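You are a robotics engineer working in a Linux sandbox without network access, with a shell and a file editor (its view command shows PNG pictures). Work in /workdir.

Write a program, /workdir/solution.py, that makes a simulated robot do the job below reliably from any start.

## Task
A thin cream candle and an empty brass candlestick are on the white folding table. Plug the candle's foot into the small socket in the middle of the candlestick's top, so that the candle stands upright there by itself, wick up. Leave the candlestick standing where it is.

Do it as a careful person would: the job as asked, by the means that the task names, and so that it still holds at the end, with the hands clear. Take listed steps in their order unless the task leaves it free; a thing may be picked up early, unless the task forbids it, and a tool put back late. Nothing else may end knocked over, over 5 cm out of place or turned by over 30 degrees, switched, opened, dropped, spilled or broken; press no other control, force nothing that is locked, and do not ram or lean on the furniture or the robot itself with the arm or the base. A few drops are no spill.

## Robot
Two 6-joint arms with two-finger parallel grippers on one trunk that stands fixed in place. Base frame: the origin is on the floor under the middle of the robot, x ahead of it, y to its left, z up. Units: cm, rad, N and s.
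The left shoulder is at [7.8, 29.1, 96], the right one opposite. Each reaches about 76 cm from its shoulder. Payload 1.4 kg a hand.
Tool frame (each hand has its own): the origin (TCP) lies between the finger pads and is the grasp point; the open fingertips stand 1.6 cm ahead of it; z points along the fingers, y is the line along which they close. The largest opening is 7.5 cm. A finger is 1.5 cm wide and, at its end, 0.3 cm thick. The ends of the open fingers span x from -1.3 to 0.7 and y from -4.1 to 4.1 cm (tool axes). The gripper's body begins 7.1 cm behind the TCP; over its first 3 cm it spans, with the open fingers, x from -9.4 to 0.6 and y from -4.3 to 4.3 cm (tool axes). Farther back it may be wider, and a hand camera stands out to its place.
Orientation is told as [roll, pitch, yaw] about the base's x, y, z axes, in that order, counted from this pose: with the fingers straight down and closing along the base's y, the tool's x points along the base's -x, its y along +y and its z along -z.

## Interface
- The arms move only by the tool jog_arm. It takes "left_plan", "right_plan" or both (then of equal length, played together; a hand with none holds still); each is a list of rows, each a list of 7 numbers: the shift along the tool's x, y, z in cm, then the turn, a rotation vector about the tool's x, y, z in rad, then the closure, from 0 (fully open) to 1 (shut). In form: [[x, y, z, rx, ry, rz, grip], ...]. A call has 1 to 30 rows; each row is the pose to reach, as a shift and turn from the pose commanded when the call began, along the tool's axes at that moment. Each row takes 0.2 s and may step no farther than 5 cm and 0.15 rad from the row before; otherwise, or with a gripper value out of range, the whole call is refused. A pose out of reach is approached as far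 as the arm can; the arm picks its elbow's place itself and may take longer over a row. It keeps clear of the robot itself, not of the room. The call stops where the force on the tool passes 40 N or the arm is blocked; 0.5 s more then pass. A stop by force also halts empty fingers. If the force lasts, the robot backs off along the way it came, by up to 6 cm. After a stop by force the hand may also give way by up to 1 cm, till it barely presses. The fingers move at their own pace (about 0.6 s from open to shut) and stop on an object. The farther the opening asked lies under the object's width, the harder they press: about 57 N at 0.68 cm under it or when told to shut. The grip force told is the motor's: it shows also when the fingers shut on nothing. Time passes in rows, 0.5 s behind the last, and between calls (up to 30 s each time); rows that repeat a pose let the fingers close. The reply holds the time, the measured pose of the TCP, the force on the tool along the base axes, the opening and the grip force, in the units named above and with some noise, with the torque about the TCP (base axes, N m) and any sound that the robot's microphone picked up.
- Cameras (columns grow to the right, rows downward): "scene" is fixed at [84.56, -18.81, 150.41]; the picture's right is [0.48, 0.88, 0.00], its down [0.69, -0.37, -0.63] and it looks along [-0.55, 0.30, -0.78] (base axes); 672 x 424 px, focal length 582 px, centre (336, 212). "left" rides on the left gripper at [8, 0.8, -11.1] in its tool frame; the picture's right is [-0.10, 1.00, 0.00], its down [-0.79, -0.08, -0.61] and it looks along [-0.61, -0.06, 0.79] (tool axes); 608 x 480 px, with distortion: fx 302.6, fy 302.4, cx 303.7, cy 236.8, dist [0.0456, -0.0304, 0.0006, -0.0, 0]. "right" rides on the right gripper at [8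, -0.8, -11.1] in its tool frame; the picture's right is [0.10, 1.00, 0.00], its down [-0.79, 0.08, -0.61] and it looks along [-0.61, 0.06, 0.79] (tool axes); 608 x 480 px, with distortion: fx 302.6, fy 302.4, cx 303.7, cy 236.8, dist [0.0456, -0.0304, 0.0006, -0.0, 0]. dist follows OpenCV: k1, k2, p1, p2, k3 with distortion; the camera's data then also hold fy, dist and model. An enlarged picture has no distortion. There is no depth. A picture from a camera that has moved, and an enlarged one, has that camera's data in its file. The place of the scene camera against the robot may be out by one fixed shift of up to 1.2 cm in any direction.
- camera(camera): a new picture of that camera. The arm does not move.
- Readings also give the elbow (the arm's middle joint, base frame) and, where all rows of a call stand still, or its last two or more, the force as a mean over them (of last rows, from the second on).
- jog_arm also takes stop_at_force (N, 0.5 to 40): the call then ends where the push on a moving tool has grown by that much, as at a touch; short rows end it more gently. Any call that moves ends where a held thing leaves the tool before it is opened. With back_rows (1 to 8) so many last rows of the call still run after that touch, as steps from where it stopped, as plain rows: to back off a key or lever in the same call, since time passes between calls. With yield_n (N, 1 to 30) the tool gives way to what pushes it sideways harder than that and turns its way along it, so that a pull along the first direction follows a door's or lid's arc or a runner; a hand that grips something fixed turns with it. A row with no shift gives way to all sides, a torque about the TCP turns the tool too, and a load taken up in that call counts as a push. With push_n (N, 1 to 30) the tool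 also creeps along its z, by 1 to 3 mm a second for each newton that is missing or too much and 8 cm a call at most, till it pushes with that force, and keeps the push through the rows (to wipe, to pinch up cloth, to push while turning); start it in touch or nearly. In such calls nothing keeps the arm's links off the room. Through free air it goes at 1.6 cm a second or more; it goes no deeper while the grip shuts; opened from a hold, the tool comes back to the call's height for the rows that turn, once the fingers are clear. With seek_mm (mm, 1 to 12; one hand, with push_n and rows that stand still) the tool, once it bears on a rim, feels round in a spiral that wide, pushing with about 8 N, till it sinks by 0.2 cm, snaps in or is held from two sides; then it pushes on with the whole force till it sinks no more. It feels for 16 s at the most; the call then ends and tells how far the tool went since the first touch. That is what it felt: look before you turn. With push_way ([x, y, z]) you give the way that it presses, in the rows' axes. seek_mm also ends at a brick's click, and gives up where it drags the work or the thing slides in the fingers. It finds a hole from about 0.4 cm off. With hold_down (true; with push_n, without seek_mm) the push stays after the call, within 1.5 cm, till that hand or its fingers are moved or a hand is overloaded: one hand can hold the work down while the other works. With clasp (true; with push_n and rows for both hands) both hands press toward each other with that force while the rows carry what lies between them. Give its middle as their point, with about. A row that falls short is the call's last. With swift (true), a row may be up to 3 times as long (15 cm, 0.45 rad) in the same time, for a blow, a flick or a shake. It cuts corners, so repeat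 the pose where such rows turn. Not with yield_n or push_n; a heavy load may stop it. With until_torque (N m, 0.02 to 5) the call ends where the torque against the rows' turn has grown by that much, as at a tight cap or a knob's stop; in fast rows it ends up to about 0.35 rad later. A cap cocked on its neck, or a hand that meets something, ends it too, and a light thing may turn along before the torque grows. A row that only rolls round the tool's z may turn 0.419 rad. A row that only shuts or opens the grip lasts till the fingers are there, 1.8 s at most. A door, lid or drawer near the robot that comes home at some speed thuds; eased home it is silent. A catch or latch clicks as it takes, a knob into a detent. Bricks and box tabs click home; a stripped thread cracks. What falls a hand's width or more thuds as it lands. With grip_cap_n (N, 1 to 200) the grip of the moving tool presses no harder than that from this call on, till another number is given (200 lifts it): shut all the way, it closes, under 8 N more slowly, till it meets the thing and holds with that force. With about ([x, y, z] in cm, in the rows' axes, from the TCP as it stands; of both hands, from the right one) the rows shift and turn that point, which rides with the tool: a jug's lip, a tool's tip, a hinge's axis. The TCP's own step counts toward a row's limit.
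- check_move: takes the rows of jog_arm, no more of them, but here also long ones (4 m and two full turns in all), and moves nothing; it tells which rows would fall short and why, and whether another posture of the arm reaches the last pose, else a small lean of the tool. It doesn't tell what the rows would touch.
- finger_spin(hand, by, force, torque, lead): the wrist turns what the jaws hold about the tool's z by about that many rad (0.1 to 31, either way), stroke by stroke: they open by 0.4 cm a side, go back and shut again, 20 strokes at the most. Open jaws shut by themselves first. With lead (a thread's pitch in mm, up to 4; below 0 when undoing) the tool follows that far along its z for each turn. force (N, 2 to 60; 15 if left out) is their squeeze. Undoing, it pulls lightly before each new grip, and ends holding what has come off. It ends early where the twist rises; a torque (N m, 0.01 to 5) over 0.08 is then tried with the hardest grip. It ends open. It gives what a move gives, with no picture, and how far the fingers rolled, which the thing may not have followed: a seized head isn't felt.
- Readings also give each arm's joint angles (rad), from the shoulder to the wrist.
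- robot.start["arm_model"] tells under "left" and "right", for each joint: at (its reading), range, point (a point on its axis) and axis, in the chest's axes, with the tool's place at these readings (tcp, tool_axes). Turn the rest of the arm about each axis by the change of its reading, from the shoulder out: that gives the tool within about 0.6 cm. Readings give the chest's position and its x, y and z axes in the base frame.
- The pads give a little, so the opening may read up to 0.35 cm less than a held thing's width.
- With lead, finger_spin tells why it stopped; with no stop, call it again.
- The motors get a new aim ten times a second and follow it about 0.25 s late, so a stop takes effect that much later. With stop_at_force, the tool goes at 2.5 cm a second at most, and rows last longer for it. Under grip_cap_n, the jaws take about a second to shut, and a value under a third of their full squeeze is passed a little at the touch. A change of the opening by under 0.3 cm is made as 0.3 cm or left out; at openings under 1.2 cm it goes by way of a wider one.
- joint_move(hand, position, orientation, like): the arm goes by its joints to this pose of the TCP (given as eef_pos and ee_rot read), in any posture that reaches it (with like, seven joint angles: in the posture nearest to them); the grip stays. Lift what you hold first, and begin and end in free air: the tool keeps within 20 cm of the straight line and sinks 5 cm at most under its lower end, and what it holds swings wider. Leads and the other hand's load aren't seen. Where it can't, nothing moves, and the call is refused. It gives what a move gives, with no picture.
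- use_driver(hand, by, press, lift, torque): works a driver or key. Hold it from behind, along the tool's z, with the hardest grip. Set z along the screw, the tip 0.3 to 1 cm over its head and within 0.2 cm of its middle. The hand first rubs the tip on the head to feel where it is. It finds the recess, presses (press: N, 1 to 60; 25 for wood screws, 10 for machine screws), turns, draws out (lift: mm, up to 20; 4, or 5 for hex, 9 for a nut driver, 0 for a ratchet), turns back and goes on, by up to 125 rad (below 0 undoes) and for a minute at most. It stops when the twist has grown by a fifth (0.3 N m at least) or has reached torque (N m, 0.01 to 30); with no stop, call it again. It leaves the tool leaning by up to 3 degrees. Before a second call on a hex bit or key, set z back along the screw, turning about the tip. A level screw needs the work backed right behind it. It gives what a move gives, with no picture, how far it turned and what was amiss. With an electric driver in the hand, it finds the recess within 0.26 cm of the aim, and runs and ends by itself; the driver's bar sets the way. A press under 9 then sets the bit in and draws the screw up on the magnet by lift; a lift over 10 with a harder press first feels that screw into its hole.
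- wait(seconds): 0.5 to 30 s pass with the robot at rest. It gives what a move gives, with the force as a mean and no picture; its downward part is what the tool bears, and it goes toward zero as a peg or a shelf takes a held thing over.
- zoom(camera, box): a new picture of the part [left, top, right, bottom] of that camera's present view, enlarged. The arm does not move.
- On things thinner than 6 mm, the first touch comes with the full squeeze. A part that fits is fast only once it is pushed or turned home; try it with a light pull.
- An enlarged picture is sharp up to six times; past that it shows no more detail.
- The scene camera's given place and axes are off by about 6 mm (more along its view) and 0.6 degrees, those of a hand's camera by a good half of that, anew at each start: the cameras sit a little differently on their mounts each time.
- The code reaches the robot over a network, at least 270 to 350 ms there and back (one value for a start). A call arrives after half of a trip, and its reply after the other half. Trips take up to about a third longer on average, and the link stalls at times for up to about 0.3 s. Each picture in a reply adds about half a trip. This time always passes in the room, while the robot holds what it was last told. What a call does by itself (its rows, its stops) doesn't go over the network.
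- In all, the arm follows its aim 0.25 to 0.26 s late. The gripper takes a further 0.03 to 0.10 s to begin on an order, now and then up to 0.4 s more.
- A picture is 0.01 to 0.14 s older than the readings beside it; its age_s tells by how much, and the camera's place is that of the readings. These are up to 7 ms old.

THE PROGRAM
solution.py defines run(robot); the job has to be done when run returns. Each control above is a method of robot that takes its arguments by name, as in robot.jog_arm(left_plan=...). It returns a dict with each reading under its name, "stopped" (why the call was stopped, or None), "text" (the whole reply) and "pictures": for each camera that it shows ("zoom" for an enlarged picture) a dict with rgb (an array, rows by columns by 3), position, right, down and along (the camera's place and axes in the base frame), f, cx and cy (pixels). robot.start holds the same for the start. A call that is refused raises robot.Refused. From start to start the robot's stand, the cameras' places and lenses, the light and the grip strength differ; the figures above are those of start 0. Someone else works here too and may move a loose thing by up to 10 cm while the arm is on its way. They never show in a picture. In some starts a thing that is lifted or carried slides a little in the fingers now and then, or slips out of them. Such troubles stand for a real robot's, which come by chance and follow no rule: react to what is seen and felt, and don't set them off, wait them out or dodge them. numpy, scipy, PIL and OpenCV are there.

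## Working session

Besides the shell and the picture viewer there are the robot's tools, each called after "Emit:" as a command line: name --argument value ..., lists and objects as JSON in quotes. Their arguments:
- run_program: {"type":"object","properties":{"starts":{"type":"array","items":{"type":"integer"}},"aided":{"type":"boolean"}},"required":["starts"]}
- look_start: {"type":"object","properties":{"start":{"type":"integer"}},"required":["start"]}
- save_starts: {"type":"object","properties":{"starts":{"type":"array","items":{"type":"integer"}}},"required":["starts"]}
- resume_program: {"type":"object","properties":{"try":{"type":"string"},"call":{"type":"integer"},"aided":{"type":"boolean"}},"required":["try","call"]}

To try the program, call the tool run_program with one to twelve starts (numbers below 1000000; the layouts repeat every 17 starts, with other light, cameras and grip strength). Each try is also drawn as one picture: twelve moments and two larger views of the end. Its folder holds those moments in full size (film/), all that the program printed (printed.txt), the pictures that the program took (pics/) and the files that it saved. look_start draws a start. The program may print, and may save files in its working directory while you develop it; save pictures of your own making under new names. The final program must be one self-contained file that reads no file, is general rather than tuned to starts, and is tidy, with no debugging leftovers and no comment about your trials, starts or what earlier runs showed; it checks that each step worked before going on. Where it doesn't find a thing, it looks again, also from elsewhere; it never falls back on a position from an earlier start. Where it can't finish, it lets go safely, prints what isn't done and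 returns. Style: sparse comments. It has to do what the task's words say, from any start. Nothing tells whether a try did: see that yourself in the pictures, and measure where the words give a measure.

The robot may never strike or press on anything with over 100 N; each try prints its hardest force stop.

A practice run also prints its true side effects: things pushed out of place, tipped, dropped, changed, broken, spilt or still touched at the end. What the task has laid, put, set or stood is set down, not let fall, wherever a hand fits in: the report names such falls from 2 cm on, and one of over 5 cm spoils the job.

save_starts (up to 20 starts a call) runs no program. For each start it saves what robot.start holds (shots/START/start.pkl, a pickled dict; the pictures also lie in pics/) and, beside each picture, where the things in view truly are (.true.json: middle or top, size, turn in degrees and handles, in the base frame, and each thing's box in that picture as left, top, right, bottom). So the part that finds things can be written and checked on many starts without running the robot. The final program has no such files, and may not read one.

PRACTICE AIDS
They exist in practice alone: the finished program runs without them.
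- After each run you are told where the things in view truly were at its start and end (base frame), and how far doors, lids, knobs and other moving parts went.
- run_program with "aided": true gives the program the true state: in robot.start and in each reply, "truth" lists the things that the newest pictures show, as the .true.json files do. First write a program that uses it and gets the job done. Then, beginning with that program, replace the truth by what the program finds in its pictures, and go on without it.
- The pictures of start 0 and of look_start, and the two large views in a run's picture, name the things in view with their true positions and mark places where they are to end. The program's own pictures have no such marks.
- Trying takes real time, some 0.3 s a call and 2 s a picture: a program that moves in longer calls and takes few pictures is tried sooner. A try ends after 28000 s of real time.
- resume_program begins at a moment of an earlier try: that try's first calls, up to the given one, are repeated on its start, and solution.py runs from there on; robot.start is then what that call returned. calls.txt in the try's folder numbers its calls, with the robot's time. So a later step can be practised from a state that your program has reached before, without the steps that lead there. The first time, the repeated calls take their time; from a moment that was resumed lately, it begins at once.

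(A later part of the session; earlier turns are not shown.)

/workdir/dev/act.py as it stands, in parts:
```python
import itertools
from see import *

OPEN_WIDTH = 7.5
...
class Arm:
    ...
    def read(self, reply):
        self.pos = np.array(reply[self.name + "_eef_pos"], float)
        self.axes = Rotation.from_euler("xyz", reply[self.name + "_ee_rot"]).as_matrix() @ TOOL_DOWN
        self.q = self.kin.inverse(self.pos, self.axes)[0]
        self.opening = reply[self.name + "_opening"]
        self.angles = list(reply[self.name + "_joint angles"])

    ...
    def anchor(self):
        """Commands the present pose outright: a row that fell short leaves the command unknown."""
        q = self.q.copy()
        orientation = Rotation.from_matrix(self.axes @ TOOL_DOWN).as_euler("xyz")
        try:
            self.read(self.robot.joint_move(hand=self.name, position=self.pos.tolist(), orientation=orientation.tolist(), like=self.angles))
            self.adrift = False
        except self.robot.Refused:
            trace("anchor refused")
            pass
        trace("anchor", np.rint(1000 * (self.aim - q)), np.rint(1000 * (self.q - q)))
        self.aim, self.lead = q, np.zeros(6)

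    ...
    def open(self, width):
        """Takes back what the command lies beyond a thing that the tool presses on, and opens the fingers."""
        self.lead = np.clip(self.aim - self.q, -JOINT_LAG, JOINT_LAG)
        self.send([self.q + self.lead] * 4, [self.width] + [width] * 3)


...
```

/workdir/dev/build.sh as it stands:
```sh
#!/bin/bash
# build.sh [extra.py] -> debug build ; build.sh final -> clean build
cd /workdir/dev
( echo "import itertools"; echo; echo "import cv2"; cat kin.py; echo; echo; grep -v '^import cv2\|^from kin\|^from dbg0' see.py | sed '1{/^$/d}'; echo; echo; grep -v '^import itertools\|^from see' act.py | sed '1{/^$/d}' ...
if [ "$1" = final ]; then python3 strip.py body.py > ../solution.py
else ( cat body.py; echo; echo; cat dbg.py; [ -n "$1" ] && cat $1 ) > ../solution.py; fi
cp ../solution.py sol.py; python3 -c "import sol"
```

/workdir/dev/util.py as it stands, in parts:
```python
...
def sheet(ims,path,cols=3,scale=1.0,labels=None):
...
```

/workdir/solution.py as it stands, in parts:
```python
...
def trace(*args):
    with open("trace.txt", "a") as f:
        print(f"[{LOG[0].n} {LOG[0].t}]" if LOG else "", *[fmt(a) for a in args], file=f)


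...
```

```bash
cd /workdir/dev; sed -n 481,945p act.py
```

```text
        if arm.name in self.short_arms:
            return np.inf
        heading = heading_to(arm, self.rim)
        feet = self.rim - UP * 2, self.rim + UP * 2, self.rim - UP * 2 - 7 * level_way(heading)
        return max(self.strain(arm, *upright_pose(held, foot, heading), spare_wanted)[0] for foot in feet)

    def slack(self):
        """How much (cm) of the wanted spare reach is given up, once laying the candle elsewhere hasn't helped."""
        return np.clip(0.4 * (self.layings - 1), 0, 0.8)

    def best_grasp(self, arm, foot, axis, final, slack=0.0):
        """(cost, hold height, lean, roll, toward) of the best grasp; a final one also has to reach the socket."""
        options = []
        ways = [(HOLD_HEIGHT, 1)] if final else [(h, t) for h in (LENGTH / 2, 2.5, LENGTH - 2.5) for t in (1, -1)]
        for (height, toward), lean in itertools.product(ways, (-15, -7, 0, 7, 14) if final else (-35, -25, -12, 0, 12, 24)):
            base = 0.3 * abs(lean - 4)
            base += self.socket_strain(arm, planned_hold(height, lean * DEG), 1.5 - slack) if final else 3 * abs(height - LENGTH / 2)
            for roll in range(-36, 37, 4) if np.isfinite(base) else ():
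                axes = grasp_axes(axis, lean * DEG, roll * DEG, toward)
                strain, q = self.strain(arm, grasp_point(foot + axis * height, axes, 2.0), axes, 1.5 - slack)
                cost = base + strain + 0.3 * abs(roll) + 0.015 * roll ** 2 + 2 * max(0, abs(roll) - 28)
                if np.isfinite(cost):
                    options.append((cost, q, (height, lean * DEG, roll * DEG, toward)))
        best = (np.inf,)
        for cost, q, grasp in sorted(options, key=lambda o: o[0]):
            if cost >= best[0]:
                break
            gap = self.clearance(arm, q)
            if gap > 0.8 - slack:
                best = min(best, (cost + 5 * max(0, 2.8 - gap), *grasp))
        return best

    def choose_grasp(self, foot, axis):
        """The hand, and whether its grasp leads to the socket or only to a better place on the table."""
        for final, limit in ((True, 45 + 40 * self.slack()), (False, np.inf)):
            cost, name = min((self.best_grasp(arm, foot, axis, final, self.slack())[0], name) for name, arm in self.arms.items())
            trace("grasp", final, name, cost)
            if cost < limit:
                return self.arms[name], final
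        raise DeadEnd("the candle lies where no hand can take it")

    # Picking up and laying down

    def sight_candle(self, arm, foot, axis):
        view = self.look(arm.name)
        self.note_table(view)
        fit = fit_candle(view, [(foot, axis)], 2.5, 0.14)
        for foot, found in () if is_candle(fit) else candle_candidates(view)[:2]:
            if found @ axis < 0:
                foot, found = foot + found * LENGTH, -found
            fit = fit_candle(view, [(foot, found)], 2.0, 0.17, (0.85, 0.92, 1.0, 1.08, 1.17))
            if is_candle(fit):
                break
        show(fit, CANDLE, "sight")
        if not is_candle(fit) or abs(fit.axis[2]) > 0.35:
            arm.missed_looks += 1
            raise Setback("the candle isn't where it was")
        return fit.origin, fit.axis

    def hover(self, arm, foot, axis, final):
        """Brings the hand over the candle, until candle, wick end and grasp are confirmed from there."""
        for _ in range(5):
            cost, *grasp = self.best_grasp(arm, foot, axis, final, 0.8)
            if not np.isfinite(cost):
                raise Setback("no grasp from here")
            axes = grasp_axes(axis, *grasp[1:])
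            self.travel(arm, grasp_point(foot + axis * grasp[0], axes, 4.0) - axes[:, 2] * 8, axes, OPEN_WIDTH)
            moved = self.stick_moved("scene")
            foot, axis = self.sight_candle(arm, foot, axis)
            if wick_sign(Fit(self.look(arm.name, foot + axis * LENGTH / 2, 12.5), CANDLE, foot, axis)) < 0:
                foot, axis = foot + axis * LENGTH, -axis
            self.wick_way = axis
            cost, *grasp = self.best_grasp(arm, foot, axis, final, 0.8)
            trace("hover", cost, grasp, foot, axis)
            if np.isfinite(cost) and not moved:
                axes = grasp_axes(axis, *grasp[1:])
                aside = arm.axes.T @ (foot + axis * grasp[0] - arm.pos)
                if np.linalg.norm(aside[:2]) < 3.5 and np.linalg.norm(rotvec(axes @ arm.axes.T)) < 0.35:
                    return foot, axis, grasp
        raise Setback("the hand doesn't come to rest over the candle")

    def pick(self, arm, foot, axis, final):
        self.park(self.other(arm))
        foot, axis, (height, *angles) = self.hover(arm, foot, axis, final)
        for back in (2.6, 0.7, 0.7, 0.7):
            axes = grasp_axes(axis, *angles)
            if not arm.settle(grasp_point(foot + axis * height, axes, 4.0) - axes[:, 2] * back, axes, 0.3, 4.0):
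                raise Setback("the hand was stopped above the candle")
            before = foot, axis
            foot, axis = self.sight_candle(arm, foot, axis)
            trace("pick", back, foot, axis, arm.to_tool(foot + axis * height, axis)[0])
            if np.linalg.norm(foot - before[0]) + 5 * np.linalg.norm(axis - before[1]) > 2:
                raise Setback("the candle has moved")
            if back < 1 and abs(arm.to_tool(foot + axis * height, axis)[0][1]) < 0.45:
                break
        else:
            raise Setback("the fingers don't come round the candle")
        # The table is felt for, as the camera's height is not sure; then the lower tip stays on it as the fingers narrow.
        axes, centre = grasp_axes(axis, *angles), foot + axis * height
        goal = grasp_point(centre, axes, 4.0)
        arm.glide(goal, axes, 4.0, stride=0.5)
        arm.dip_to(goal[2] - 2.4)
        trace("sink", arm.pos[2] - goal[2], arm.to_tool(centre, axis)[0], np.rint((arm.aim - arm.q) * 1000))
        if arm.pos[2] > goal[2] + 0.9:
            raise Setback("the fingers don't get down round the candle")
        centre[2] += arm.pos[2] - goal[2]
        widths = np.linspace(4.0, 2.2, 8)
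        arm.play([arm.joints(grasp_point(centre, axes, w), axes) for w in widths], widths)
        arm.dip_to(grasp_point(centre, axes, 2.0)[2])
        trace("sink", arm.pos[2] - grasp_point(centre, axes, 2.2)[2], arm.to_tool(centre, axis)[0], np.rint((arm.aim - arm.q) * 1000))
        arm.shut()
        if not 1.5 < arm.opening < 2.4:
            raise Setback("the fingers missed the candle")
        foot, axis = arm.to_tool(foot, axis)
        arm.held = foot * (1, 0, 1), unit(axis * (1, 0, 1))
        self.pick_pose, self.plug_tries = (arm.pos, arm.axes), 0
        arm.back_off(UP * 3.5 - arm.axes[:, 2])
        fit = self.check_hold(arm)
        trace("marks", end_marks(fit))
        if final and end_marks(fit)[0][1] > WICK_MARK:
            arm.held = arm.held[0] + arm.held[1] * LENGTH, -arm.held[1]
            raise BadHold("the candle is held wick down")

    def check_hold(self, arm, view=None):
        """Measures how the candle sits in the fingers."""
        view = view or self.look(arm.name)
        foot, axis = arm.candle()
        fit = fit_candle(view, [(foot, axis)], 0.8, 0.04, (0.97, 1.0, 1.03))
        if not shows_candle(fit):
            pads = foot + axis * ((arm.pos - foot) @ axis)
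            turns = [rot(arm.axes[:, 1] * a * DEG) for a in (0, -10, 10, -20, 20, -32, 32)]
            fit = fit_candle(view, [(pads + r @ (foot - pads), r @ axis) for r in turns], 3.0, 0.07, (0.9, 0.95, 1.0, 1.05))
        show(fit, CANDLE, "hold")
        if not shows_candle(fit):
            arm.shut()
            raise Setback("can't see the candle in the fingers")
        arm.held = arm.to_tool(fit.origin, fit.axis)
        trace("held", arm.held, "depth", arm.held[0][2] - arm.held[1][2] * arm.held[0][0] / arm.held[1][0], arm.opening)
        return fit

    def free_spots(self):
        """Places for the candle's middle off the candlestick, and how far each is inside the table's edges."""
        floor = blur(self.table_votes, 1) < -0.3
        x, y, _ = np.moveaxis(self.ground, 2, 0)
        # The robot hides part of the front edge, so the edge is carried on straight from where it shows.
        before_table = (floor & (abs(y) < 25) & (x < self.rim[0])).sum(1) > 8
        floor |= x <= x[before_table, 0].max(initial=0)
        inside = cv2.distanceTransform((~floor).astype(np.uint8), cv2.DIST_L2, 3)
        known = blur(self.table_votes > 0.4, 2.5)
        away = np.linalg.norm(self.ground[..., :2] - self.rim[:2], axis=2)
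        good = (inside > 5.5) & (known > 0.8) & (away > 9)
        good[1::2] = good[:, 1::2] = False
        return self.ground[good] + UP * RADIUS, inside[good]

    def regrasp_cost(self, centre, axis, socket_strains):
        """Rough cost of the final grasp for a candle lying there."""
        costs = [150.0]
        for arm, base in socket_strains:
            for roll in (0, -10, 10, -18, 18, -26, 26) if np.isfinite(base) else ():
                axes = grasp_axes(axis, 0, roll * DEG, 1)
                costs.append(base + self.strain(arm, centre - axes[:, 2], axes, 2.0)[0] + 0.3 * abs(roll) + 0.015 * roll ** 2)
        return min(costs)

    def laying_pose(self, arm):
        """A pose that lays the held candle where a hand can take it to the socket, or as near to that as this hand can."""
        middle = arm.held[0] + arm.held[1] * LENGTH / 2
        here = arm.pos + arm.axes @ middle
        toward = -np.sign(arm.held[1][0])
        level = turn_onto(arm.held[1], np.array([-toward, 0, 0]))
        socket_strains = [(a, self.socket_strain(a, planned_hold(HOLD_HEIGHT), 1.5 - self.slack())) for a in self.arms.values()]
        options = []
        for (centre, edge), angle in itertools.product(zip(*self.free_spots()), np.arange(0, 360, 20) * DEG):
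            axis, way = level_way(angle), np.linalg.norm((centre - here)[:2])
            for roll in (0, -12, 12, -22, 22, -30, 30) if way < 24 and edge > 5.5 + 3 * abs(axis[0]) else ():
                axes = grasp_axes(axis, 0, roll * DEG, toward) @ level
                strain = self.strain(arm, centre - axes @ middle, axes, 1.5)[0]
                if np.isfinite(strain):
                    cost = 0.5 * strain + 0.008 * roll ** 2 + 0.3 * way + 1.5 * max(0, 11 - edge)
                    options.append((cost + self.regrasp_cost(centre, axis, socket_strains), centre - axes @ middle, axes))
                    break
        for cost, pos, axes in sorted(options, key=lambda o: o[0]):
            if self.clearance(arm, arm.kin.inverse(pos + UP * 2, axes)[0]) > 2.5:
                trace("lay", len(options), cost, pos + axes @ middle, axes @ arm.held[1])
                return pos, axes
        return self.pick_pose

    def lay_down(self, arm):
        pos, axes = self.laying_pose(arm)
        self.park(self.other(arm))
        self.travel(arm, pos + UP * 4.5 + unit((arm.kin.base - pos) * (1, 1, 0)), axes)
        arm.glide(pos + UP * 2.2, axes, stride=0.7)
        if not arm.dip_to(pos[2] - 2.5):
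            raise Setback("the candle doesn't meet the table")
        trace("lower", arm.pos - pos)
        self.wick_way, arm.held = arm.candle()[1], None
        self.layings += 1
        widths = np.array([2.0, 2.3, 2.6, 2.9, 3.2, 3.2])
        arm.play([arm.joints(arm.pos + UP * abs(axes[2, 1]) * (w - 2) / 2, arm.axes) for w in widths], widths)
        peek(self)
        arm.back_off(-arm.axes[:, 2] * 8)
        self.park(arm)

    # Plugging in

    def watch_from_aside(self, arm):
        """Sets the free hand's camera on the candlestick, across the carrier's line of sight; false if the way isn't free."""
        eye = self.other(arm)
        heading = heading_to(arm, self.rim)
        at_socket = arm.kin.inverse(*upright_pose(arm.held, self.rim, heading))[0]
        options = []
        for swing, distance in itertools.product((-24, -12, 0, 12, 24), (31, 35, 39, 44)):
            angle = heading_to(eye, self.rim) + swing * DEG
            axes = pitched_axes(angle, 38 * DEG)
            pos = self.rim + UP * 6 - distance * level_way(angle) - axes @ eye.mount[0]
            strain, q = self.strain(eye, pos, axes, 1.0)
            if np.isfinite(strain) and self.clearance(eye, q, arm.spheres(at_socket)) > 3:
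                options.append((strain + 0.5 * distance + 0.1 * abs(swing) - 40 * abs(np.sin(angle - heading)), q))
        q = min(options, key=lambda o: o[0])[1] if options else None
        trace("watch", len(options), q is not None and self.clearance(eye, q, arm.spheres(arm.q)))
        if q is None or self.clearance(eye, q, arm.spheres(arm.q)) < 2.5:
            self.park(eye)
            return False
        self.travel(eye, *eye.kin.forward(q), OPEN_WIDTH)
        fit = self.stick_near(eye.name, self.rim) or self.stick_in(self.look(eye.name))
        if fit is None:
            raise Setback("the candlestick isn't where it was")
        self.note_stick(fit)
        return True

    def sighting(self, camera, offset, axis, reach):
        """The candle against the candlestick in a resting camera, or None where it can't be told."""
        rim, up = self.seen_rim[camera]
        view = self.look(camera, rim + UP + offset / 3, (11 if camera == "scene" else 17) + 1.5 * np.linalg.norm(offset))
        stick = fit_stick(view, rim, up, 1.0, 0.035, (1.0,), 0.03)
        show(stick, STICK, "side")
        if stick.share() < 0.4 or stick.tint() < 0.5:
            return None
        self.seen_rim[camera] = stick.origin, stick.axis
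        askew = turn_onto(UP, stick.axis)
        candle = fit_candle(view, [(stick.origin + askew @ offset, askew @ axis)], reach, 0.12, (0.95, 1.0, 1.05))
        show(candle, CANDLE, "side")
        return relate(candle, stick) if shows_foot(candle) else None

    def measure(self, arm, offset, axis, reach):
        """The candle's foot against the middle of the rim and its axis, as all cameras that show it have them."""
        view = self.look(arm.name, arm.candle()[0] + UP * 1.5, 11)
        before = arm.candle()
        candle = self.check_hold(arm, view)
        offset, axis = offset + candle.origin - before[0], unit(axis + candle.axis - before[1])
        sightings = list(filter(None, (self.sighting(camera, offset, axis, reach) for camera in list(self.seen_rim))))
        if sightings:
            offset, axis = fuse(sightings)[:2]
        if offset[2] < 2.8 and shows_foot(candle):
            askew = turn_onto(axis, candle.axis)
            stick = fit_stick(view, candle.origin - askew @ offset, askew @ UP, reach, 0.05, (0.93, 1.0, 1.07), 0.04)
            show(stick, STICK, "own")
            if stick.share(low=-2.1) > 0.6 and stick.tint(low=-2.1) > 0.5:
                sightings.append(relate(candle, stick))
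        for s in sightings:
            trace("   sighting", s[0], np.degrees(s[1][:2]), s[2], s[3])
        if not sightings:
            raise Setback("can't see the candle over the socket")
        result = fuse(sightings)
        if result[2] > 3.5 and len(sightings) == 3:
            result = min((fuse(pair) for pair in itertools.combinations(sightings, 2)), key=lambda r: r[2])
        trace("measure", result[0], np.degrees(result[1][:2]), result[2:])
        return result

    def check_plug_hold(self, arm):
        foot, axis = arm.held
        if not (3.1 < -foot @ axis < 7.5 and axis[0] < -0.8 and np.isfinite(self.socket_strain(arm, arm.held, 0.5))):
            raise BadHold("this hold doesn't serve for the socket")

    def approach(self, arm):
        """Carries the candle, upright, to where it is clear of the socket whatever the arm's sag."""
        for _ in range(3):
            self.check_plug_hold(arm)
            watched = self.watch_from_aside(arm)
            self.check_plug_hold(arm)
            heading = heading_to(arm, self.rim)
            self.travel(arm, *upright_pose(arm.held, self.rim + UP * 5.5 - 5 * level_way(heading), heading))
            if not watched:
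                self.watch_from_aside(arm)
            self.check_hold(arm)
            self.check_plug_hold(arm)
            if not any(self.stick_moved(camera) for camera in (self.other(arm).name, "scene")):
                return
        raise Setback("the candlestick doesn't stay in its place")

    def locate_socket(self, arm, reach):
        """Notes the rim and the vertical as they lie in the carrying arm's readings; true if the cameras are sure."""
        rim, up = self.socket
        foot, read_axis = arm.candle()
        offset, axis, misfit, doubt = self.measure(arm, foot - rim, turn_onto(up, UP) @ read_axis, reach)
        self.check_plug_hold(arm)
        arm.read(self.robot.wait(seconds=0.5))
        foot, read_axis = arm.candle()
        self.socket = foot - offset, turn_onto(axis, read_axis) @ UP
        return misfit < 4 and doubt < 0.12

    def line_up(self, arm, out, side):
        """Hangs the candle over the socket, leaning to the side so that the low edge of its foot enters first."""
        # Pressing makes the soft wrist give way outward, so the aim lies a little inward.
        entry = -0.15 * side - 0.1 * out
        lean = rot(-out * ENTRY_LEAN) @ rot(-side * 1.5 * DEG)
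        sure = False
        for count in range(12):
            (rim, up), (foot, axis) = self.socket, arm.candle()
            dip = arm.slopes()[:3, 1]
            spot = rim + entry + dip * (foot - rim)[2] / dip[2]
            miss = max(abs((foot - spot) @ out), abs((foot - spot) @ side))
            askew = np.linalg.norm(axis - lean @ up)
            trace("line", sure, np.array([out, side, UP]) @ (foot - spot), foot[2] - rim[2], askew / DEG)
            if sure and miss < 0.08 + 0.005 * count and askew < 3 * DEG and foot[2] < rim[2] + 2.3:
                return
            if miss > 0.3 or askew > 2.5 * DEG or foot[2] > rim[2] + 2.0:
                axes = turn_onto(axis, lean @ up) @ arm.axes
                height = 1.3 + 0.2 * np.linalg.norm(foot - rim - 1.3 * UP)
                pos = rim + entry + 0.1 * out + height * UP - axes @ arm.held[0]
                if arm.kin.inverse(pos, axes)[1] < 0.3:
                    self.short_arms.add(arm.name)
                    raise BadHold(f"the {arm.name} arm doesn't reach the socket")
                arm.settle(pos, axes, 0.3, stride=0.6)
            else:
                arm.trim_foot(spot)
            arm.lift_foot(rim[2] + 0.8)
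            sure = self.locate_socket(arm, 1.0 if sure else 2.0)
        raise Setback("can't line the candle up with the socket")

    def set_in(self, arm, side):
        """Lowers the leaning candle into the socket and rights it there; false if it doesn't go home."""
        rim, up = self.socket

        def depth():
            return rim[2] - arm.candle()[0][2]

        for _ in range(16):
            arm.turn_joints(arm.dip_step(1))
            if depth() > -0.25:
                break
        roll = (up - arm.candle()[1]) @ side / (arm.slopes()[3:, 5] @ side)
        landed, pressed = depth(), 0.0
        trace("landed", np.array([np.cross(side, UP), side, UP]) @ (arm.candle()[0] - rim))
        for count, (share, drag) in enumerate(((0.08, 0), (0.08, 0.1), (0.08, 0.15), (0.2, 0.1), (0.28, 0.05), (0.28, 0))):
            slopes = arm.slopes()[:3]
            aside = 0.6 * ((rim - arm.candle()[0]) @ side + drag) - roll * share * slopes[:, 5] @ side
            dip = DIP_STEP * (pressed < 1.2 + depth() - landed)
            pressed -= dip * slopes[2, 1]
            arm.turn_joints(dip, swing=aside / (slopes[:, 4] @ side), roll=roll * share, rows=2)
            trace("right", np.array([np.cross(side, UP), side, UP]) @ (arm.candle()[0] - rim))
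            if count >= 3 and depth() < 0.4:
                trace("RESULT out")
                return False
        for _ in range(6):
            before = depth()
            arm.turn_joints(DIP_STEP, rows=2)
            trace("push", np.array([np.cross(side, UP), side, UP]) @ (arm.candle()[0] - rim))
            if depth() > SOCKET_DEPTH - 0.3 and depth() - before < 0.2:
                break
        peek(self)
        seated = self.is_seated([arm.name, *self.seen_rim])
        trace("RESULT", seated, depth())
        return abs(depth() - SOCKET_DEPTH) < 0.6 if seated is None else seated and depth() > 1.0

    def plug(self, arm):
        self.plug_tries += 1
        self.approach(arm)
        self.socket = self.rim, UP
        self.locate_socket(arm, 4.0)
        out = level_way(heading_to(arm, self.socket[0]))
        side = np.cross(UP, out)
        for _ in range(4):
            self.line_up(arm, out, side)
            if self.set_in(arm, side):
                return
            arm.lift_foot(self.socket[0][2] + 0.8)
        raise Setback("the candle doesn't go into the socket")

    def is_seated(self, cameras):
        """Whether the candle stands at the bottom of the socket; None if none of the cameras tells."""
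        depths = []
        for camera in dict.fromkeys(cameras):
            rim, up = self.seen_rim.get(camera, (self.rim, UP))
            stick = fit_stick(self.look(camera, rim + UP * 1.0, 20), rim, up, 3.0, 0.1, (0.86, 0.93, 1.0, 1.07, 1.15))
            show(stick, STICK, "seat")
            if stick.share() > 0.4 and stick.tint() > 0.5:
                depths.append(depth_in_socket(stick))
        depths = [d for d in depths if d is not None]
        trace("seated", depths)
        return np.median(depths) > SOCKET_DEPTH - 0.6 if depths else None

    def let_go(self, arm):
        arm.held, self.plugged = None, True
        arm.open(4.5)
        arm.back_off(UP * 0.5 - unit(arm.axes[:, 2] * (1, 1, 0)) * 9)
        peek(self)

    # The whole job

    def attempt(self):
        """One round from whatever state things are in; true once the candle is seen standing in the socket."""
        arm = self.carrier()
        if arm:
            self.find_stick()
            self.check_hold(arm)
        else:
            candle = self.survey()
            if candle is None:
                return True
            arm, final = self.choose_grasp(*candle)
            self.pick(arm, *candle, final)
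            if not final:
                self.lay_down(arm)
                return False
        self.plug(arm)
        self.let_go(arm)
        return bool(self.is_seated([arm.name, *self.seen_rim]))

    def withdraw(self):
        """Takes the hands, and the candle if one holds it, straight out of where they work."""
        for arm in self.arms.values():
            near_socket = self.rim is not None and np.linalg.norm(arm.pos - self.rim - UP * 5) < 8
            if arm.held is not None:
                if near_socket:
                    arm.lift_foot(arm.candle()[0][2] + 3.5)
                    arm.back_off(unit((arm.kin.base - arm.pos) * (1, 1, 0)) * 7)
            else:
                if near_socket or arm.pos[2] < TABLE_Z + 6:
                    arm.open(4.0)
                    arm.back_off(-arm.axes[:, 2] * 8)
                self.park(arm)

    def recover(self, lay_down):
        for _ in range(3):
            try:
                self.withdraw()
                if lay_down and self.carrier():
                    self.lay_down(self.carrier())
                return
            except (Setback, self.robot.Refused) as trouble:
                print("While clearing up:", trouble)


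def run(robot):
    robot = Logged(robot)
    job = Job(robot)
    trouble = "the candle isn't seen standing in the socket"
    for _ in range(12):
        try:
            if job.attempt():
                job.recover(lay_down=False)
                print("Done: the candle stands in the candlestick.")
                peek(job)
                return
            job.recover(lay_down=False)
        except (Setback, robot.Refused) as setback:
            trouble = setback
            print("Trying again:", setback)
            trace("SETBACK", setback)
            job.recover(lay_down=isinstance(setback, BadHold) or job.plug_tries >= 3)
        except DeadEnd as dead_end:
            trouble = dead_end
            break
    job.recover(lay_down=True)
    print("Not done, the candle isn't plugged into the candlestick:", trouble)
```

```bash
cd /workdir/dev; cat dbg.py; cat dbg0.py; cat xd2.py; cat res.sh; cat pk.sh
```

```text
import pickle
np.set_printoptions(precision=2, suppress=True, linewidth=200)
LOG = []


class Logged:
    def __init__(self, robot):
        self._r = robot
        self.start, self.Refused = robot.start, robot.Refused
        self.n, self.t, self.truth = 0, 0, None
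        LOG.append(self)
        self._save("start", {}, robot.start)

    def _save(self, name, kw, reply):
        self.t = reply.get("t", self.t)
        if reply.get("pictures"):
            self.truth = reply.get("truth")
        with open("log.pkl", "ab") as f:
            pickle.dump((name, kw, reply), f)

    def __getattr__(self, name):
        def call(**kw):
            reply = getattr(self._r, name)(**kw)
            self.n += 1
            self._save(name, kw, reply)
            return reply
        return call


def fmt(a):
    if isinstance(a, (float, np.floating)):
        return f"{a:.2f}"
    if isinstance(a, (tuple, list)):
        return "(" + " ".join(fmt(x) for x in a) + ")"
    return str(a)


def trace(*args):
    with open("trace.txt", "a") as f:
        print(f"[{LOG[0].n} {LOG[0].t}]" if LOG else "", *[fmt(a) for a in args], file=f)


def show(fit, profile, label):
    name = "stick" if profile is STICK else "candle"
    text = f"{label} {name} {fit.view.camera} s{fit.share():.2f} t{fit.tint():.2f}"
    if profile is not STICK:
        text += f" low{fit.share(high=3):.2f} top{fit.share(low=6.5):.2f} e{fit.share(high=1, part='end'):.1f}/{fit.share(low=8.5, part='end'):.1f}"
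    else:
        text += f" cup{fit.share(-2.1):.2f}"
    trace("      fit", text, fit.origin, np.degrees(fit.axis))
    with open("fits.pkl", "ab") as f:
        pickle.dump((LOG[0].n, text, fit.view.project(outline(profile, fit.origin, fit.axis, fit.view.pos, 0.2)[0])), f)


def peek(job):
    if "truth" in job.robot.start:
        job.look("scene", job.rim + UP * 2, 14)
        trace("   truth", [(t["centre"], t["tilt"], t["foot_top_z"]) for t in LOG[0].truth])
def trace(*a): pass
def show(*a): pass
def peek(*a): pass
MODES=["drop"]

_run = run
def run(robot):
    rng = np.random.default_rng(int(np.asarray(robot.start["pictures"]["scene"]["rgb"], np.int64).sum()))
    mode = MODES[rng.integers(len(MODES))]
    shift = level_way(rng.uniform(0, 2 * np.pi)) * rng.uniform(5, 10)
    print("mode", mode, shift)
    done = []
    def fake_stick(job):
        job.rim = job.rim + shift
        job.seen_rim = {k: (v[0] + shift, v[1]) for k, v in job.seen_rim.items()}
        trace("FAKE stick", job.rim)
    def after(cls, name, fn):
        old = getattr(cls, name)
        def new(self, *a, **k):
            r = old(self, *a, **k)
            if not done:
                done.append(1)
                r = fn(self, r, *a)
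            return r
        setattr(cls, name, new)
    if mode == "candle":
        after(Job, "survey", lambda job, r: (r[0] + shift, rot(UP * rng.uniform(-0.5, 0.5)) @ r[1]))
    if mode == "stick1":
        after(Job, "survey", lambda job, r: (fake_stick(job), r)[1])
    if mode == "stick2":
        after(Job, "watch_from_aside", lambda job, r, arm: (fake_stick(job), r)[1])
    if mode == "slide":
        def slide(job, r, arm):
            foot, axis = arm.held
            t = rot([0, rng.choice([-1, 1]) * 0.2, 0])
            arm.held = t @ foot + axis * rng.choice([-1.2, 1.2]), t @ axis
            return r
        after(Job, "watch_from_aside", slide)
    if mode == "drop":
        old = Arm.play
        def play(self, path, widths=None):
            if self.held is not None and len(path) > 14 and not done:
                done.append(1)
                k = int(len(path) * rng.uniform(0.3, 1.0))
                print("drop at", k, len(path))
                w = np.zeros(len(path) + 4)
                w[max(k - 2, 0):k + 1] = 2.6
                return old(self, np.vstack([path] + [path[-1:]] * 4), w)
            return old(self, path, widths)
        Arm.play = play
    _run(robot)
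#!/bin/bash
for d in /workdir/runs/$1_*; do echo "$(basename $d): lines $(grep -c '\] line ' $d/trace.txt) $(grep 'RESULT\|SETBACK\|moved\|cut short' $d/trace.txt | cut -c1-110 | tr '\n' ';')"; done
cd /workdir/runs; for d in $1_*; do echo $d; grep 'hover\|sink\|anchor\|held\|SETBACK\|cut short\|moved' $d/trace.txt | sed 's/\] hover \([^)]*)\).*/] hover \1/; s/held.*depth/held/; s/  */ /g' | cut -c1-120 | head -${2:-14}; done
```

```bash
cd /workdir/dev; python3 - <<'E'
import re
s=open('act.py').read()
s=s.replace('''        try:
            self.read(self.robot.joint_move(hand=self.name, position=self.pos.tolist(), orientation=orientation.tolist(), like=self.angles))
            self.adrift = False
        except self.robot.Refused:
            trace("anchor refused")
            pass
''','''        with contextlib.suppress(self.robot.Refused):
            self.read(self.robot.joint_move(hand=self.name, position=self.pos.tolist(),
                                            orientation=orientation.tolist(), like=self.angles))
            self.adrift = False
''')
s=s.replace("import itertools\n","import itertools\nimport contextlib\n")
open('act.py','w').write(s)
b=open('build.sh').read()
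b=b.replace('echo "import itertools";','cat head.txt; echo "import contextlib"; echo "import itertools";').replace("'^import itertools\\|^from see'","'^import itertools\\|^import contextlib\\|^from see'")
open('build.sh','w').write(b)
open('head.txt','w').write('"""Plugs the candle into the candlestick: one hand carries it, the other hand\'s camera and the scene camera guide it."""\n')
E
./build.sh final; head -20 ../solution.py; grep -n 'trace\|show(\|peek\|Logged\|open(' ../solution.py; python3 -m pyflakes ../solution.py 2>&1 | head; awk 'length>120' ../solution.py | wc -l; wc -l ../solution.py
```

```text
"""Plugs the candle into the candlestick: one hand carries it, the other hand's camera and the scene camera guide it."""
import contextlib
import itertools

import cv2
import numpy as np
from scipy.spatial.transform import Rotation

DEG = np.pi / 180
UP = np.array([0.0, 0.0, 1.0])
TOOL_DOWN = np.diag([-1.0, 1.0, -1.0])


def unit(v):
    v = np.asarray(v, float)
    return v / max(np.linalg.norm(v), 1e-12)


def rot(vec):
    return Rotation.from_rotvec(np.asarray(vec, float)).as_matrix()
689:    def open(self, width):
1309:        arm.open(4.5)
1343:                    arm.open(4.0)
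python3.13: No module named pyflakes
23
1376 ../solution.py
```

Emit:
run_program --starts '[76,77,78,79,80,81,82,83,84,85,86,87]'

```text
start 76: the program ran to its end; ended at 159 s after 110 calls; force stops 0; side effects: none; picture: runs/033_start76/film.png
truly, at the start (base frame, cm): wax candle middle [55.0, -5.8, 77.0], turned 0.0 degrees; brass candlestick middle [62.0, 8.0, 83.3], turned 0.0 degrees
truly, at the end (base frame, cm): wax candle middle [62.0, 8.0, 93.3], turned 60.0 degrees; brass candlestick middle [62.0, 8.0, 83.3], turned 0.0 degrees
Trying again: the candle slipped out of the fingers
Done: the candle stands in the candlestick.

start 77: the program ran to its end; ended at 96 s after 71 calls; force stops 0; side effects: none; picture: runs/033_start77/film.png
truly, at the start (base frame, cm): wax candle middle [60.0, -5.8, 77.0], turned 0.0 degrees; brass candlestick middle [67.0, 8.0, 83.3], turned 0.0 degrees
truly, at the end (base frame, cm): wax candle middle [66.9, 8.0, 93.3], turned 89.0 degrees; brass candlestick middle [66.9, 8.0, 83.3], turned -1.0 degrees
Done: the candle stands in the candlestick.

start 78: the program ran to its end; ended at 105 s after 69 calls; force stops 0; side effects: none; picture: runs/033_start78/film.png
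truly, at the start (base frame, cm): wax candle middle [65.0, -5.8, 77.0], turned 0.0 degrees; brass candlestick middle [72.0, 8.0, 83.3], turned 0.0 degrees
truly, at the end (base frame, cm): wax candle middle [72.0, 8.0, 93.3], turned 78.0 degrees; brass candlestick middle [72.0, 8.0, 83.3], turned 0.0 degrees
Done: the candle stands in the candlestick.

start 79: the program ran to its end; ended at 106 s after 78 calls; force stops 0; side effects: none; picture: runs/033_start79/film.png
truly, at the start (base frame, cm): wax candle middle [60.0, -0.8, 77.0], turned 0.0 degrees; brass candlestick middle [67.0, 13.0, 83.3], turned 0.0 degrees
truly, at the end (base frame, cm): wax candle middle [67.0, 13.0, 93.3], turned 113.0 degrees; brass candlestick middle [67.0, 13.0, 83.3], turned 0.0 degrees
Done: the candle stands in the candlestick.

start 80: the program ran to its end; ended at 154 s after 110 calls; force stops 0; side effects: none; picture: runs/033_start80/film.png
truly, at the start (base frame, cm): wax candle middle [65.0, -5.8, 77.0], turned 0.0 degrees; brass candlestick middle [72.0, 8.0, 83.3], turned 0.0 degrees
truly, at the end (base frame, cm): wax candle middle [56.2, -21.8, 77.0], turned 171.0 degrees; brass candlestick middle [72.0, 8.0, 83.3], turned 0.0 degrees
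Trying again: can't see the candle in the fingers
Trying again: can't see the candle in the fingers
Trying again: can't see the candle in the fingers
Trying again: can't see the candle in the fingers
Trying again: can't see the candle in the fingers
Trying again: can't see the candle in the fingers
Trying again: can't see the candle in the fingers
Trying again: can't see the candle in the fingers
Trying again: can't see the candle in the fingers
Trying again: can't see the candle in the fingers
Trying again: can't see the candle in the fingers
Trying again: can't see the candle in the fingers
Not done, the candle isn't plugged into the candlestick: can't see the candle in the fingers

start 81: the program ran to its end; ended at 95 s after 73 calls; force stops 0; side effects: none; picture: runs/033_start81/film.png
truly, at the start (base frame, cm): wax candle middle [60.0, -0.8, 77.0], turned 0.0 degrees; brass candlestick middle [67.0, 13.0, 83.3], turned 0.0 degrees
truly, at the end (base frame, cm): wax candle middle [67.0, 13.0, 93.3], turned 88.0 degrees; brass candlestick middle [67.0, 13.0, 83.3], turned 0.0 degrees
Done: the candle stands in the candlestick.

start 82: the program ran to its end; ended at 185 s after 136 calls; force stops 0; side effects: none; picture: runs/033_start82/film.png
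truly, at the start (base frame, cm): wax candle middle [65.0, -5.8, 77.0], turned 0.0 degrees; brass candlestick middle [72.0, 8.0, 83.3], turned 0.0 degrees
truly, at the end (base frame, cm): wax candle middle [71.9, 8.0, 93.3], turned 51.0 degrees; brass candlestick middle [71.9, 8.0, 83.3], turned 0.0 degrees
Done: the candle stands in the candlestick.

start 83: the program ran to its end; ended at 93 s after 67 calls; force stops 0; side effects: none; picture: runs/033_start83/film.png
truly, at the start (base frame, cm): wax candle middle [60.0, -0.8, 77.0], turned 0.0 degrees; brass candlestick middle [67.0, 13.0, 83.3], turned 0.0 degrees
truly, at the end (base frame, cm): wax candle middle [66.9, 13.0, 93.3], turned 93.0 degrees; brass candlestick middle [67.0, 13.0, 83.3], turned 0.0 degrees
Done: the candle stands in the candlestick.

start 84: the program ran to its end; ended at 175 s after 125 calls; force stops 0; side effects: none; picture: runs/033_start84/film.png
truly, at the start (base frame, cm): wax candle middle [60.0, -0.8, 77.0], turned 0.0 degrees; brass candlestick middle [67.0, 13.0, 83.3], turned 0.0 degrees
truly, at the end (base frame, cm): wax candle middle [67.0, 13.0, 93.3], turned 87.0 degrees; brass candlestick middle [67.0, 13.0, 83.3], turned 0.0 degrees
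Trying again: the fingers don't come round the candle
Done: the candle stands in the candlestick.

start 85: the program ran to its end; ended at 137 s after 111 calls; force stops 0; side effects: none; picture: runs/033_start85/film.png
truly, at the start (base frame, cm): wax candle middle [55.0, -5.8, 77.0], turned 0.0 degrees; brass candlestick middle [62.0, 8.0, 83.3], turned 0.0 degrees
truly, at the end (base frame, cm): wax candle middle [62.0, 8.0, 93.3], turned 112.0 degrees; brass candlestick middle [62.0, 8.0, 83.3], turned 0.0 degrees
Done: the candle stands in the candlestick.

start 86: the program ran to its end; ended at 108 s after 75 calls; force stops 0; side effects: none; picture: runs/033_start86/film.png
truly, at the start (base frame, cm): wax candle middle [60.0, -5.8, 77.0], turned 0.0 degrees; brass candlestick middle [67.0, 8.0, 83.3], turned 0.0 degrees
truly, at the end (base frame, cm): wax candle middle [66.9, 8.0, 93.3], turned 94.0 degrees; brass candlestick middle [67.0, 8.0, 83.3], turned 0.0 degrees
Done: the candle stands in the candlestick.

start 87: the program ran to its end; ended at 105 s after 73 calls; force stops 0; side effects: none; picture: runs/033_start87/film.png
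truly, at the start (base frame, cm): wax candle middle [65.0, -5.8, 77.0], turned 0.0 degrees; brass candlestick middle [72.0, 8.0, 83.3], turned 0.0 degrees
truly, at the end (base frame, cm): wax candle middle [71.9, 8.0, 93.3], turned 82.0 degrees; brass candlestick middle [72.0, 8.0, 83.3], turned 0.0 degrees
Done: the candle stands in the candlestick.
```

View /workdir/runs/033_start80/film.png

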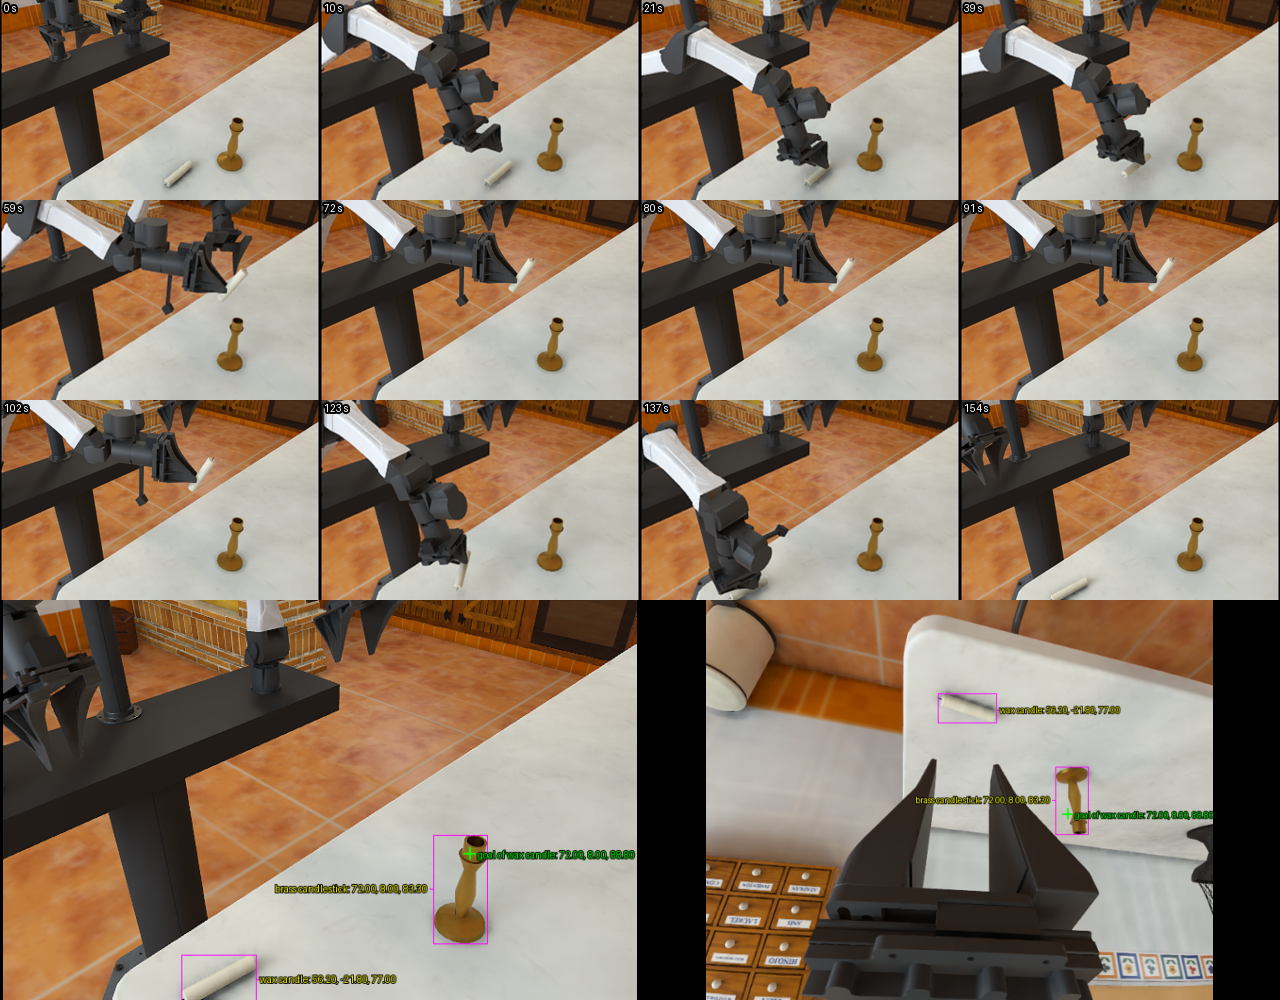

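```bash
cd /workdir/runs/033_start80; ls; ls pics | grep png | tr '\n' ' '; cut -c1-110 calls.txt | head -60; cat /workdir/dev/util.py; cat /workdir/dev/fits.py
```

```text
calls.txt
film
film.png
pics
printed.txt
solution.py
000_left.png 000_right.png 000_scene.png 001_scene.png 002_zoom.png 003_zoom.png 008_zoom.png 009_right.png 010_zoom.png 015_right.png 019_right.png 035_right.png 037_zoom.png 041_right.png 059_scene.png 060_zoom.png 061_right.png 063_scene.png 064_zoom.png 065_right.png 067_scene.png 068_zoom.png 069_right.png 071_scene.png 072_zoom.png 073_right.png 075_scene.png 076_zoom.png 077_right.png 079_scene.png 080_zoom.png 081_right.png 083_scene.png 084_zoom.png 085_right.png 087_scene.png 088_zoom.png 089_right.png 091_scene.png 092_zoom.png 093_right.png 095_scene.png 096_zoom.png 097_right.png 099_scene.png 100_zoom.png 101_right.png 1 0.2 s camera
2 1.0 s zoom
3 2.1 s zoom
4 5.3 s jog_arm
5 10.4 s jog_arm
6 10.7 s zoom
7 11.6 s camera
8 12.4 s zoom
9 14.8 s jog_arm
10 16.2 s jog_arm
11 17.6 s jog_arm
12 18.0 s camera
13 20.0 s jog_arm
14 21.4 s jog_arm
15 21.8 s camera
16 23.8 s jog_arm
17 24.9 s jog_arm
18 25.9 s jog_arm
19 27.0 s jog_arm
20 28.0 s jog_arm
21 29.1 s jog_arm
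22 30.1 s jog_arm
23 31.2 s jog_arm
24 32.3 s jog_arm
25 34.8 s jog_arm
26 36.4 s jog_arm
27 38.9 s jog_arm
28 39.2 s camera
29 42.8 s jog_arm
30 43.1 s zoom
31 49.1 s jog_arm
32 50.8 s jog_arm
33 51.2 s camera
34 53.1 s jog_arm
35 54.4 s jog_arm
36 55.6 s jog_arm
37 56.9 s jog_arm
38 58.2 s jog_arm
39 59.5 s jog_arm
40 60.7 s jog_arm
41 61.9 s jog_arm
42 63.2 s jog_arm
43 64.4 s jog_arm
44 65.7 s jog_arm
45 68.5 s jog_arm
46 71.8 s jog_arm
47 72.2 s camera
48 72.9 s zoom
49 73.7 s camera
50 75.6 s jog_arm
51 75.9 s camera
52 76.7 s zoom
53 77.3 s camera
54 79.3 s jog_arm
55 79.7 s camera
56 80.4 s zoom
57 81.1 s camera
58 83.1 s jog_arm
59 83.4 s camera
60 84.2 s zoom
import pickle, numpy as np, cv2, glob
def load(run):
    path=glob.glob(f'/workdir/runs/{run}*/log.pkl')[0]
    out=[]
    with open(path,'rb') as f:
        while True:
            try: out.append(pickle.load(f))
            except EOFError: return out
def pics(run):
    return [(i,n if n!='zoom' else kw['camera']+'Z',p,r) for i,(c,kw,r) in enumerate(load(run)) for n,p in (r.get('pictures') or {}).items()]
def sheet(ims,path,cols=3,scale=1.0,labels=None):
    H=max(i.shape[0] for i in ims);W=max(i.shape[1] for i in ims)
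    rows=(len(ims)+cols-1)//cols
    out=np.zeros((rows*H,cols*W,3),np.uint8)
    for k,i in enumerate(ims):
        if i.ndim==2: i=np.dstack([i]*3)
        i=np.ascontiguousarray(np.clip(i,0,255).astype(np.uint8)[:,:,::-1])
        if labels: cv2.putText(i,str(labels[k]),(4,int(16/scale)),0,0.55/scale,(0,160,0),int(np.ceil(1.5/scale)))
        out[k//cols*H:k//cols*H+i.shape[0],k%cols*W:k%cols*W+i.shape[1]]=i
    if scale!=1: out=cv2.resize(out,None,fx=scale,fy=scale,interpolation=cv2.INTER_AREA)
    cv2.imwrite('/workdir/pics/'+path,out)
import sys
from util import *
run=sys.argv[1]; want=[int(a) for a in sys.argv[2:]]
F=[]
with open(glob.glob(f'/workdir/runs/{run}*/fits.pkl')[0],'rb') as f:
    while True:
        try: F.append(pickle.load(f))
        except EOFError: break
P={i:(n,p) for i,n,p,r in pics(run)}
ims=[];lab=[]
for i in want:
    n,p=P[i]; im=p['rgb'].copy()
    for k,text,uv in F:
        if max(j for j in P if j<=k)==i:
            for u in uv: cv2.circle(im,tuple(int(round(x)) for x in np.clip(u,-9999,9999)),1,(255,0,0) if 'candle' in text else (0,0,255),-1)
    ims.append(im); lab.append(f'{i} {n}')
sheet(ims,'a.png',cols=min(4,len(ims)),scale=.62 if len(ims)>2 else 1,labels=lab)
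```

```bash
cd /workdir/dev; python3 - <<'E'
from util import *
d='/workdir/runs/033_start80/pics/'
ims=[cv2.imread(d+n)[:,:,::-1] for n in ('035_right.png','041_right.png','061_right.png','037_zoom.png')]
sheet(ims,'a.png',cols=2)
E
cat /workdir/runs/033_start80/pics/041_right.json | head -c 900
```

```text
{"position": [57.57, -1.25, 92.4], "right": [-0.501, 0.8604, -0.0936], "down": [-0.5497, -0.2328, 0.8023], "along": [0.6685, 0.4533, 0.5896], "f": 302.6, "cx": 303.7, "cy": 236.8, "fy": 302.4, "dist": [0.0456, -0.0304, 0.0006, -0.0, 0], "model": "radial", "age_s": 0.039}
```

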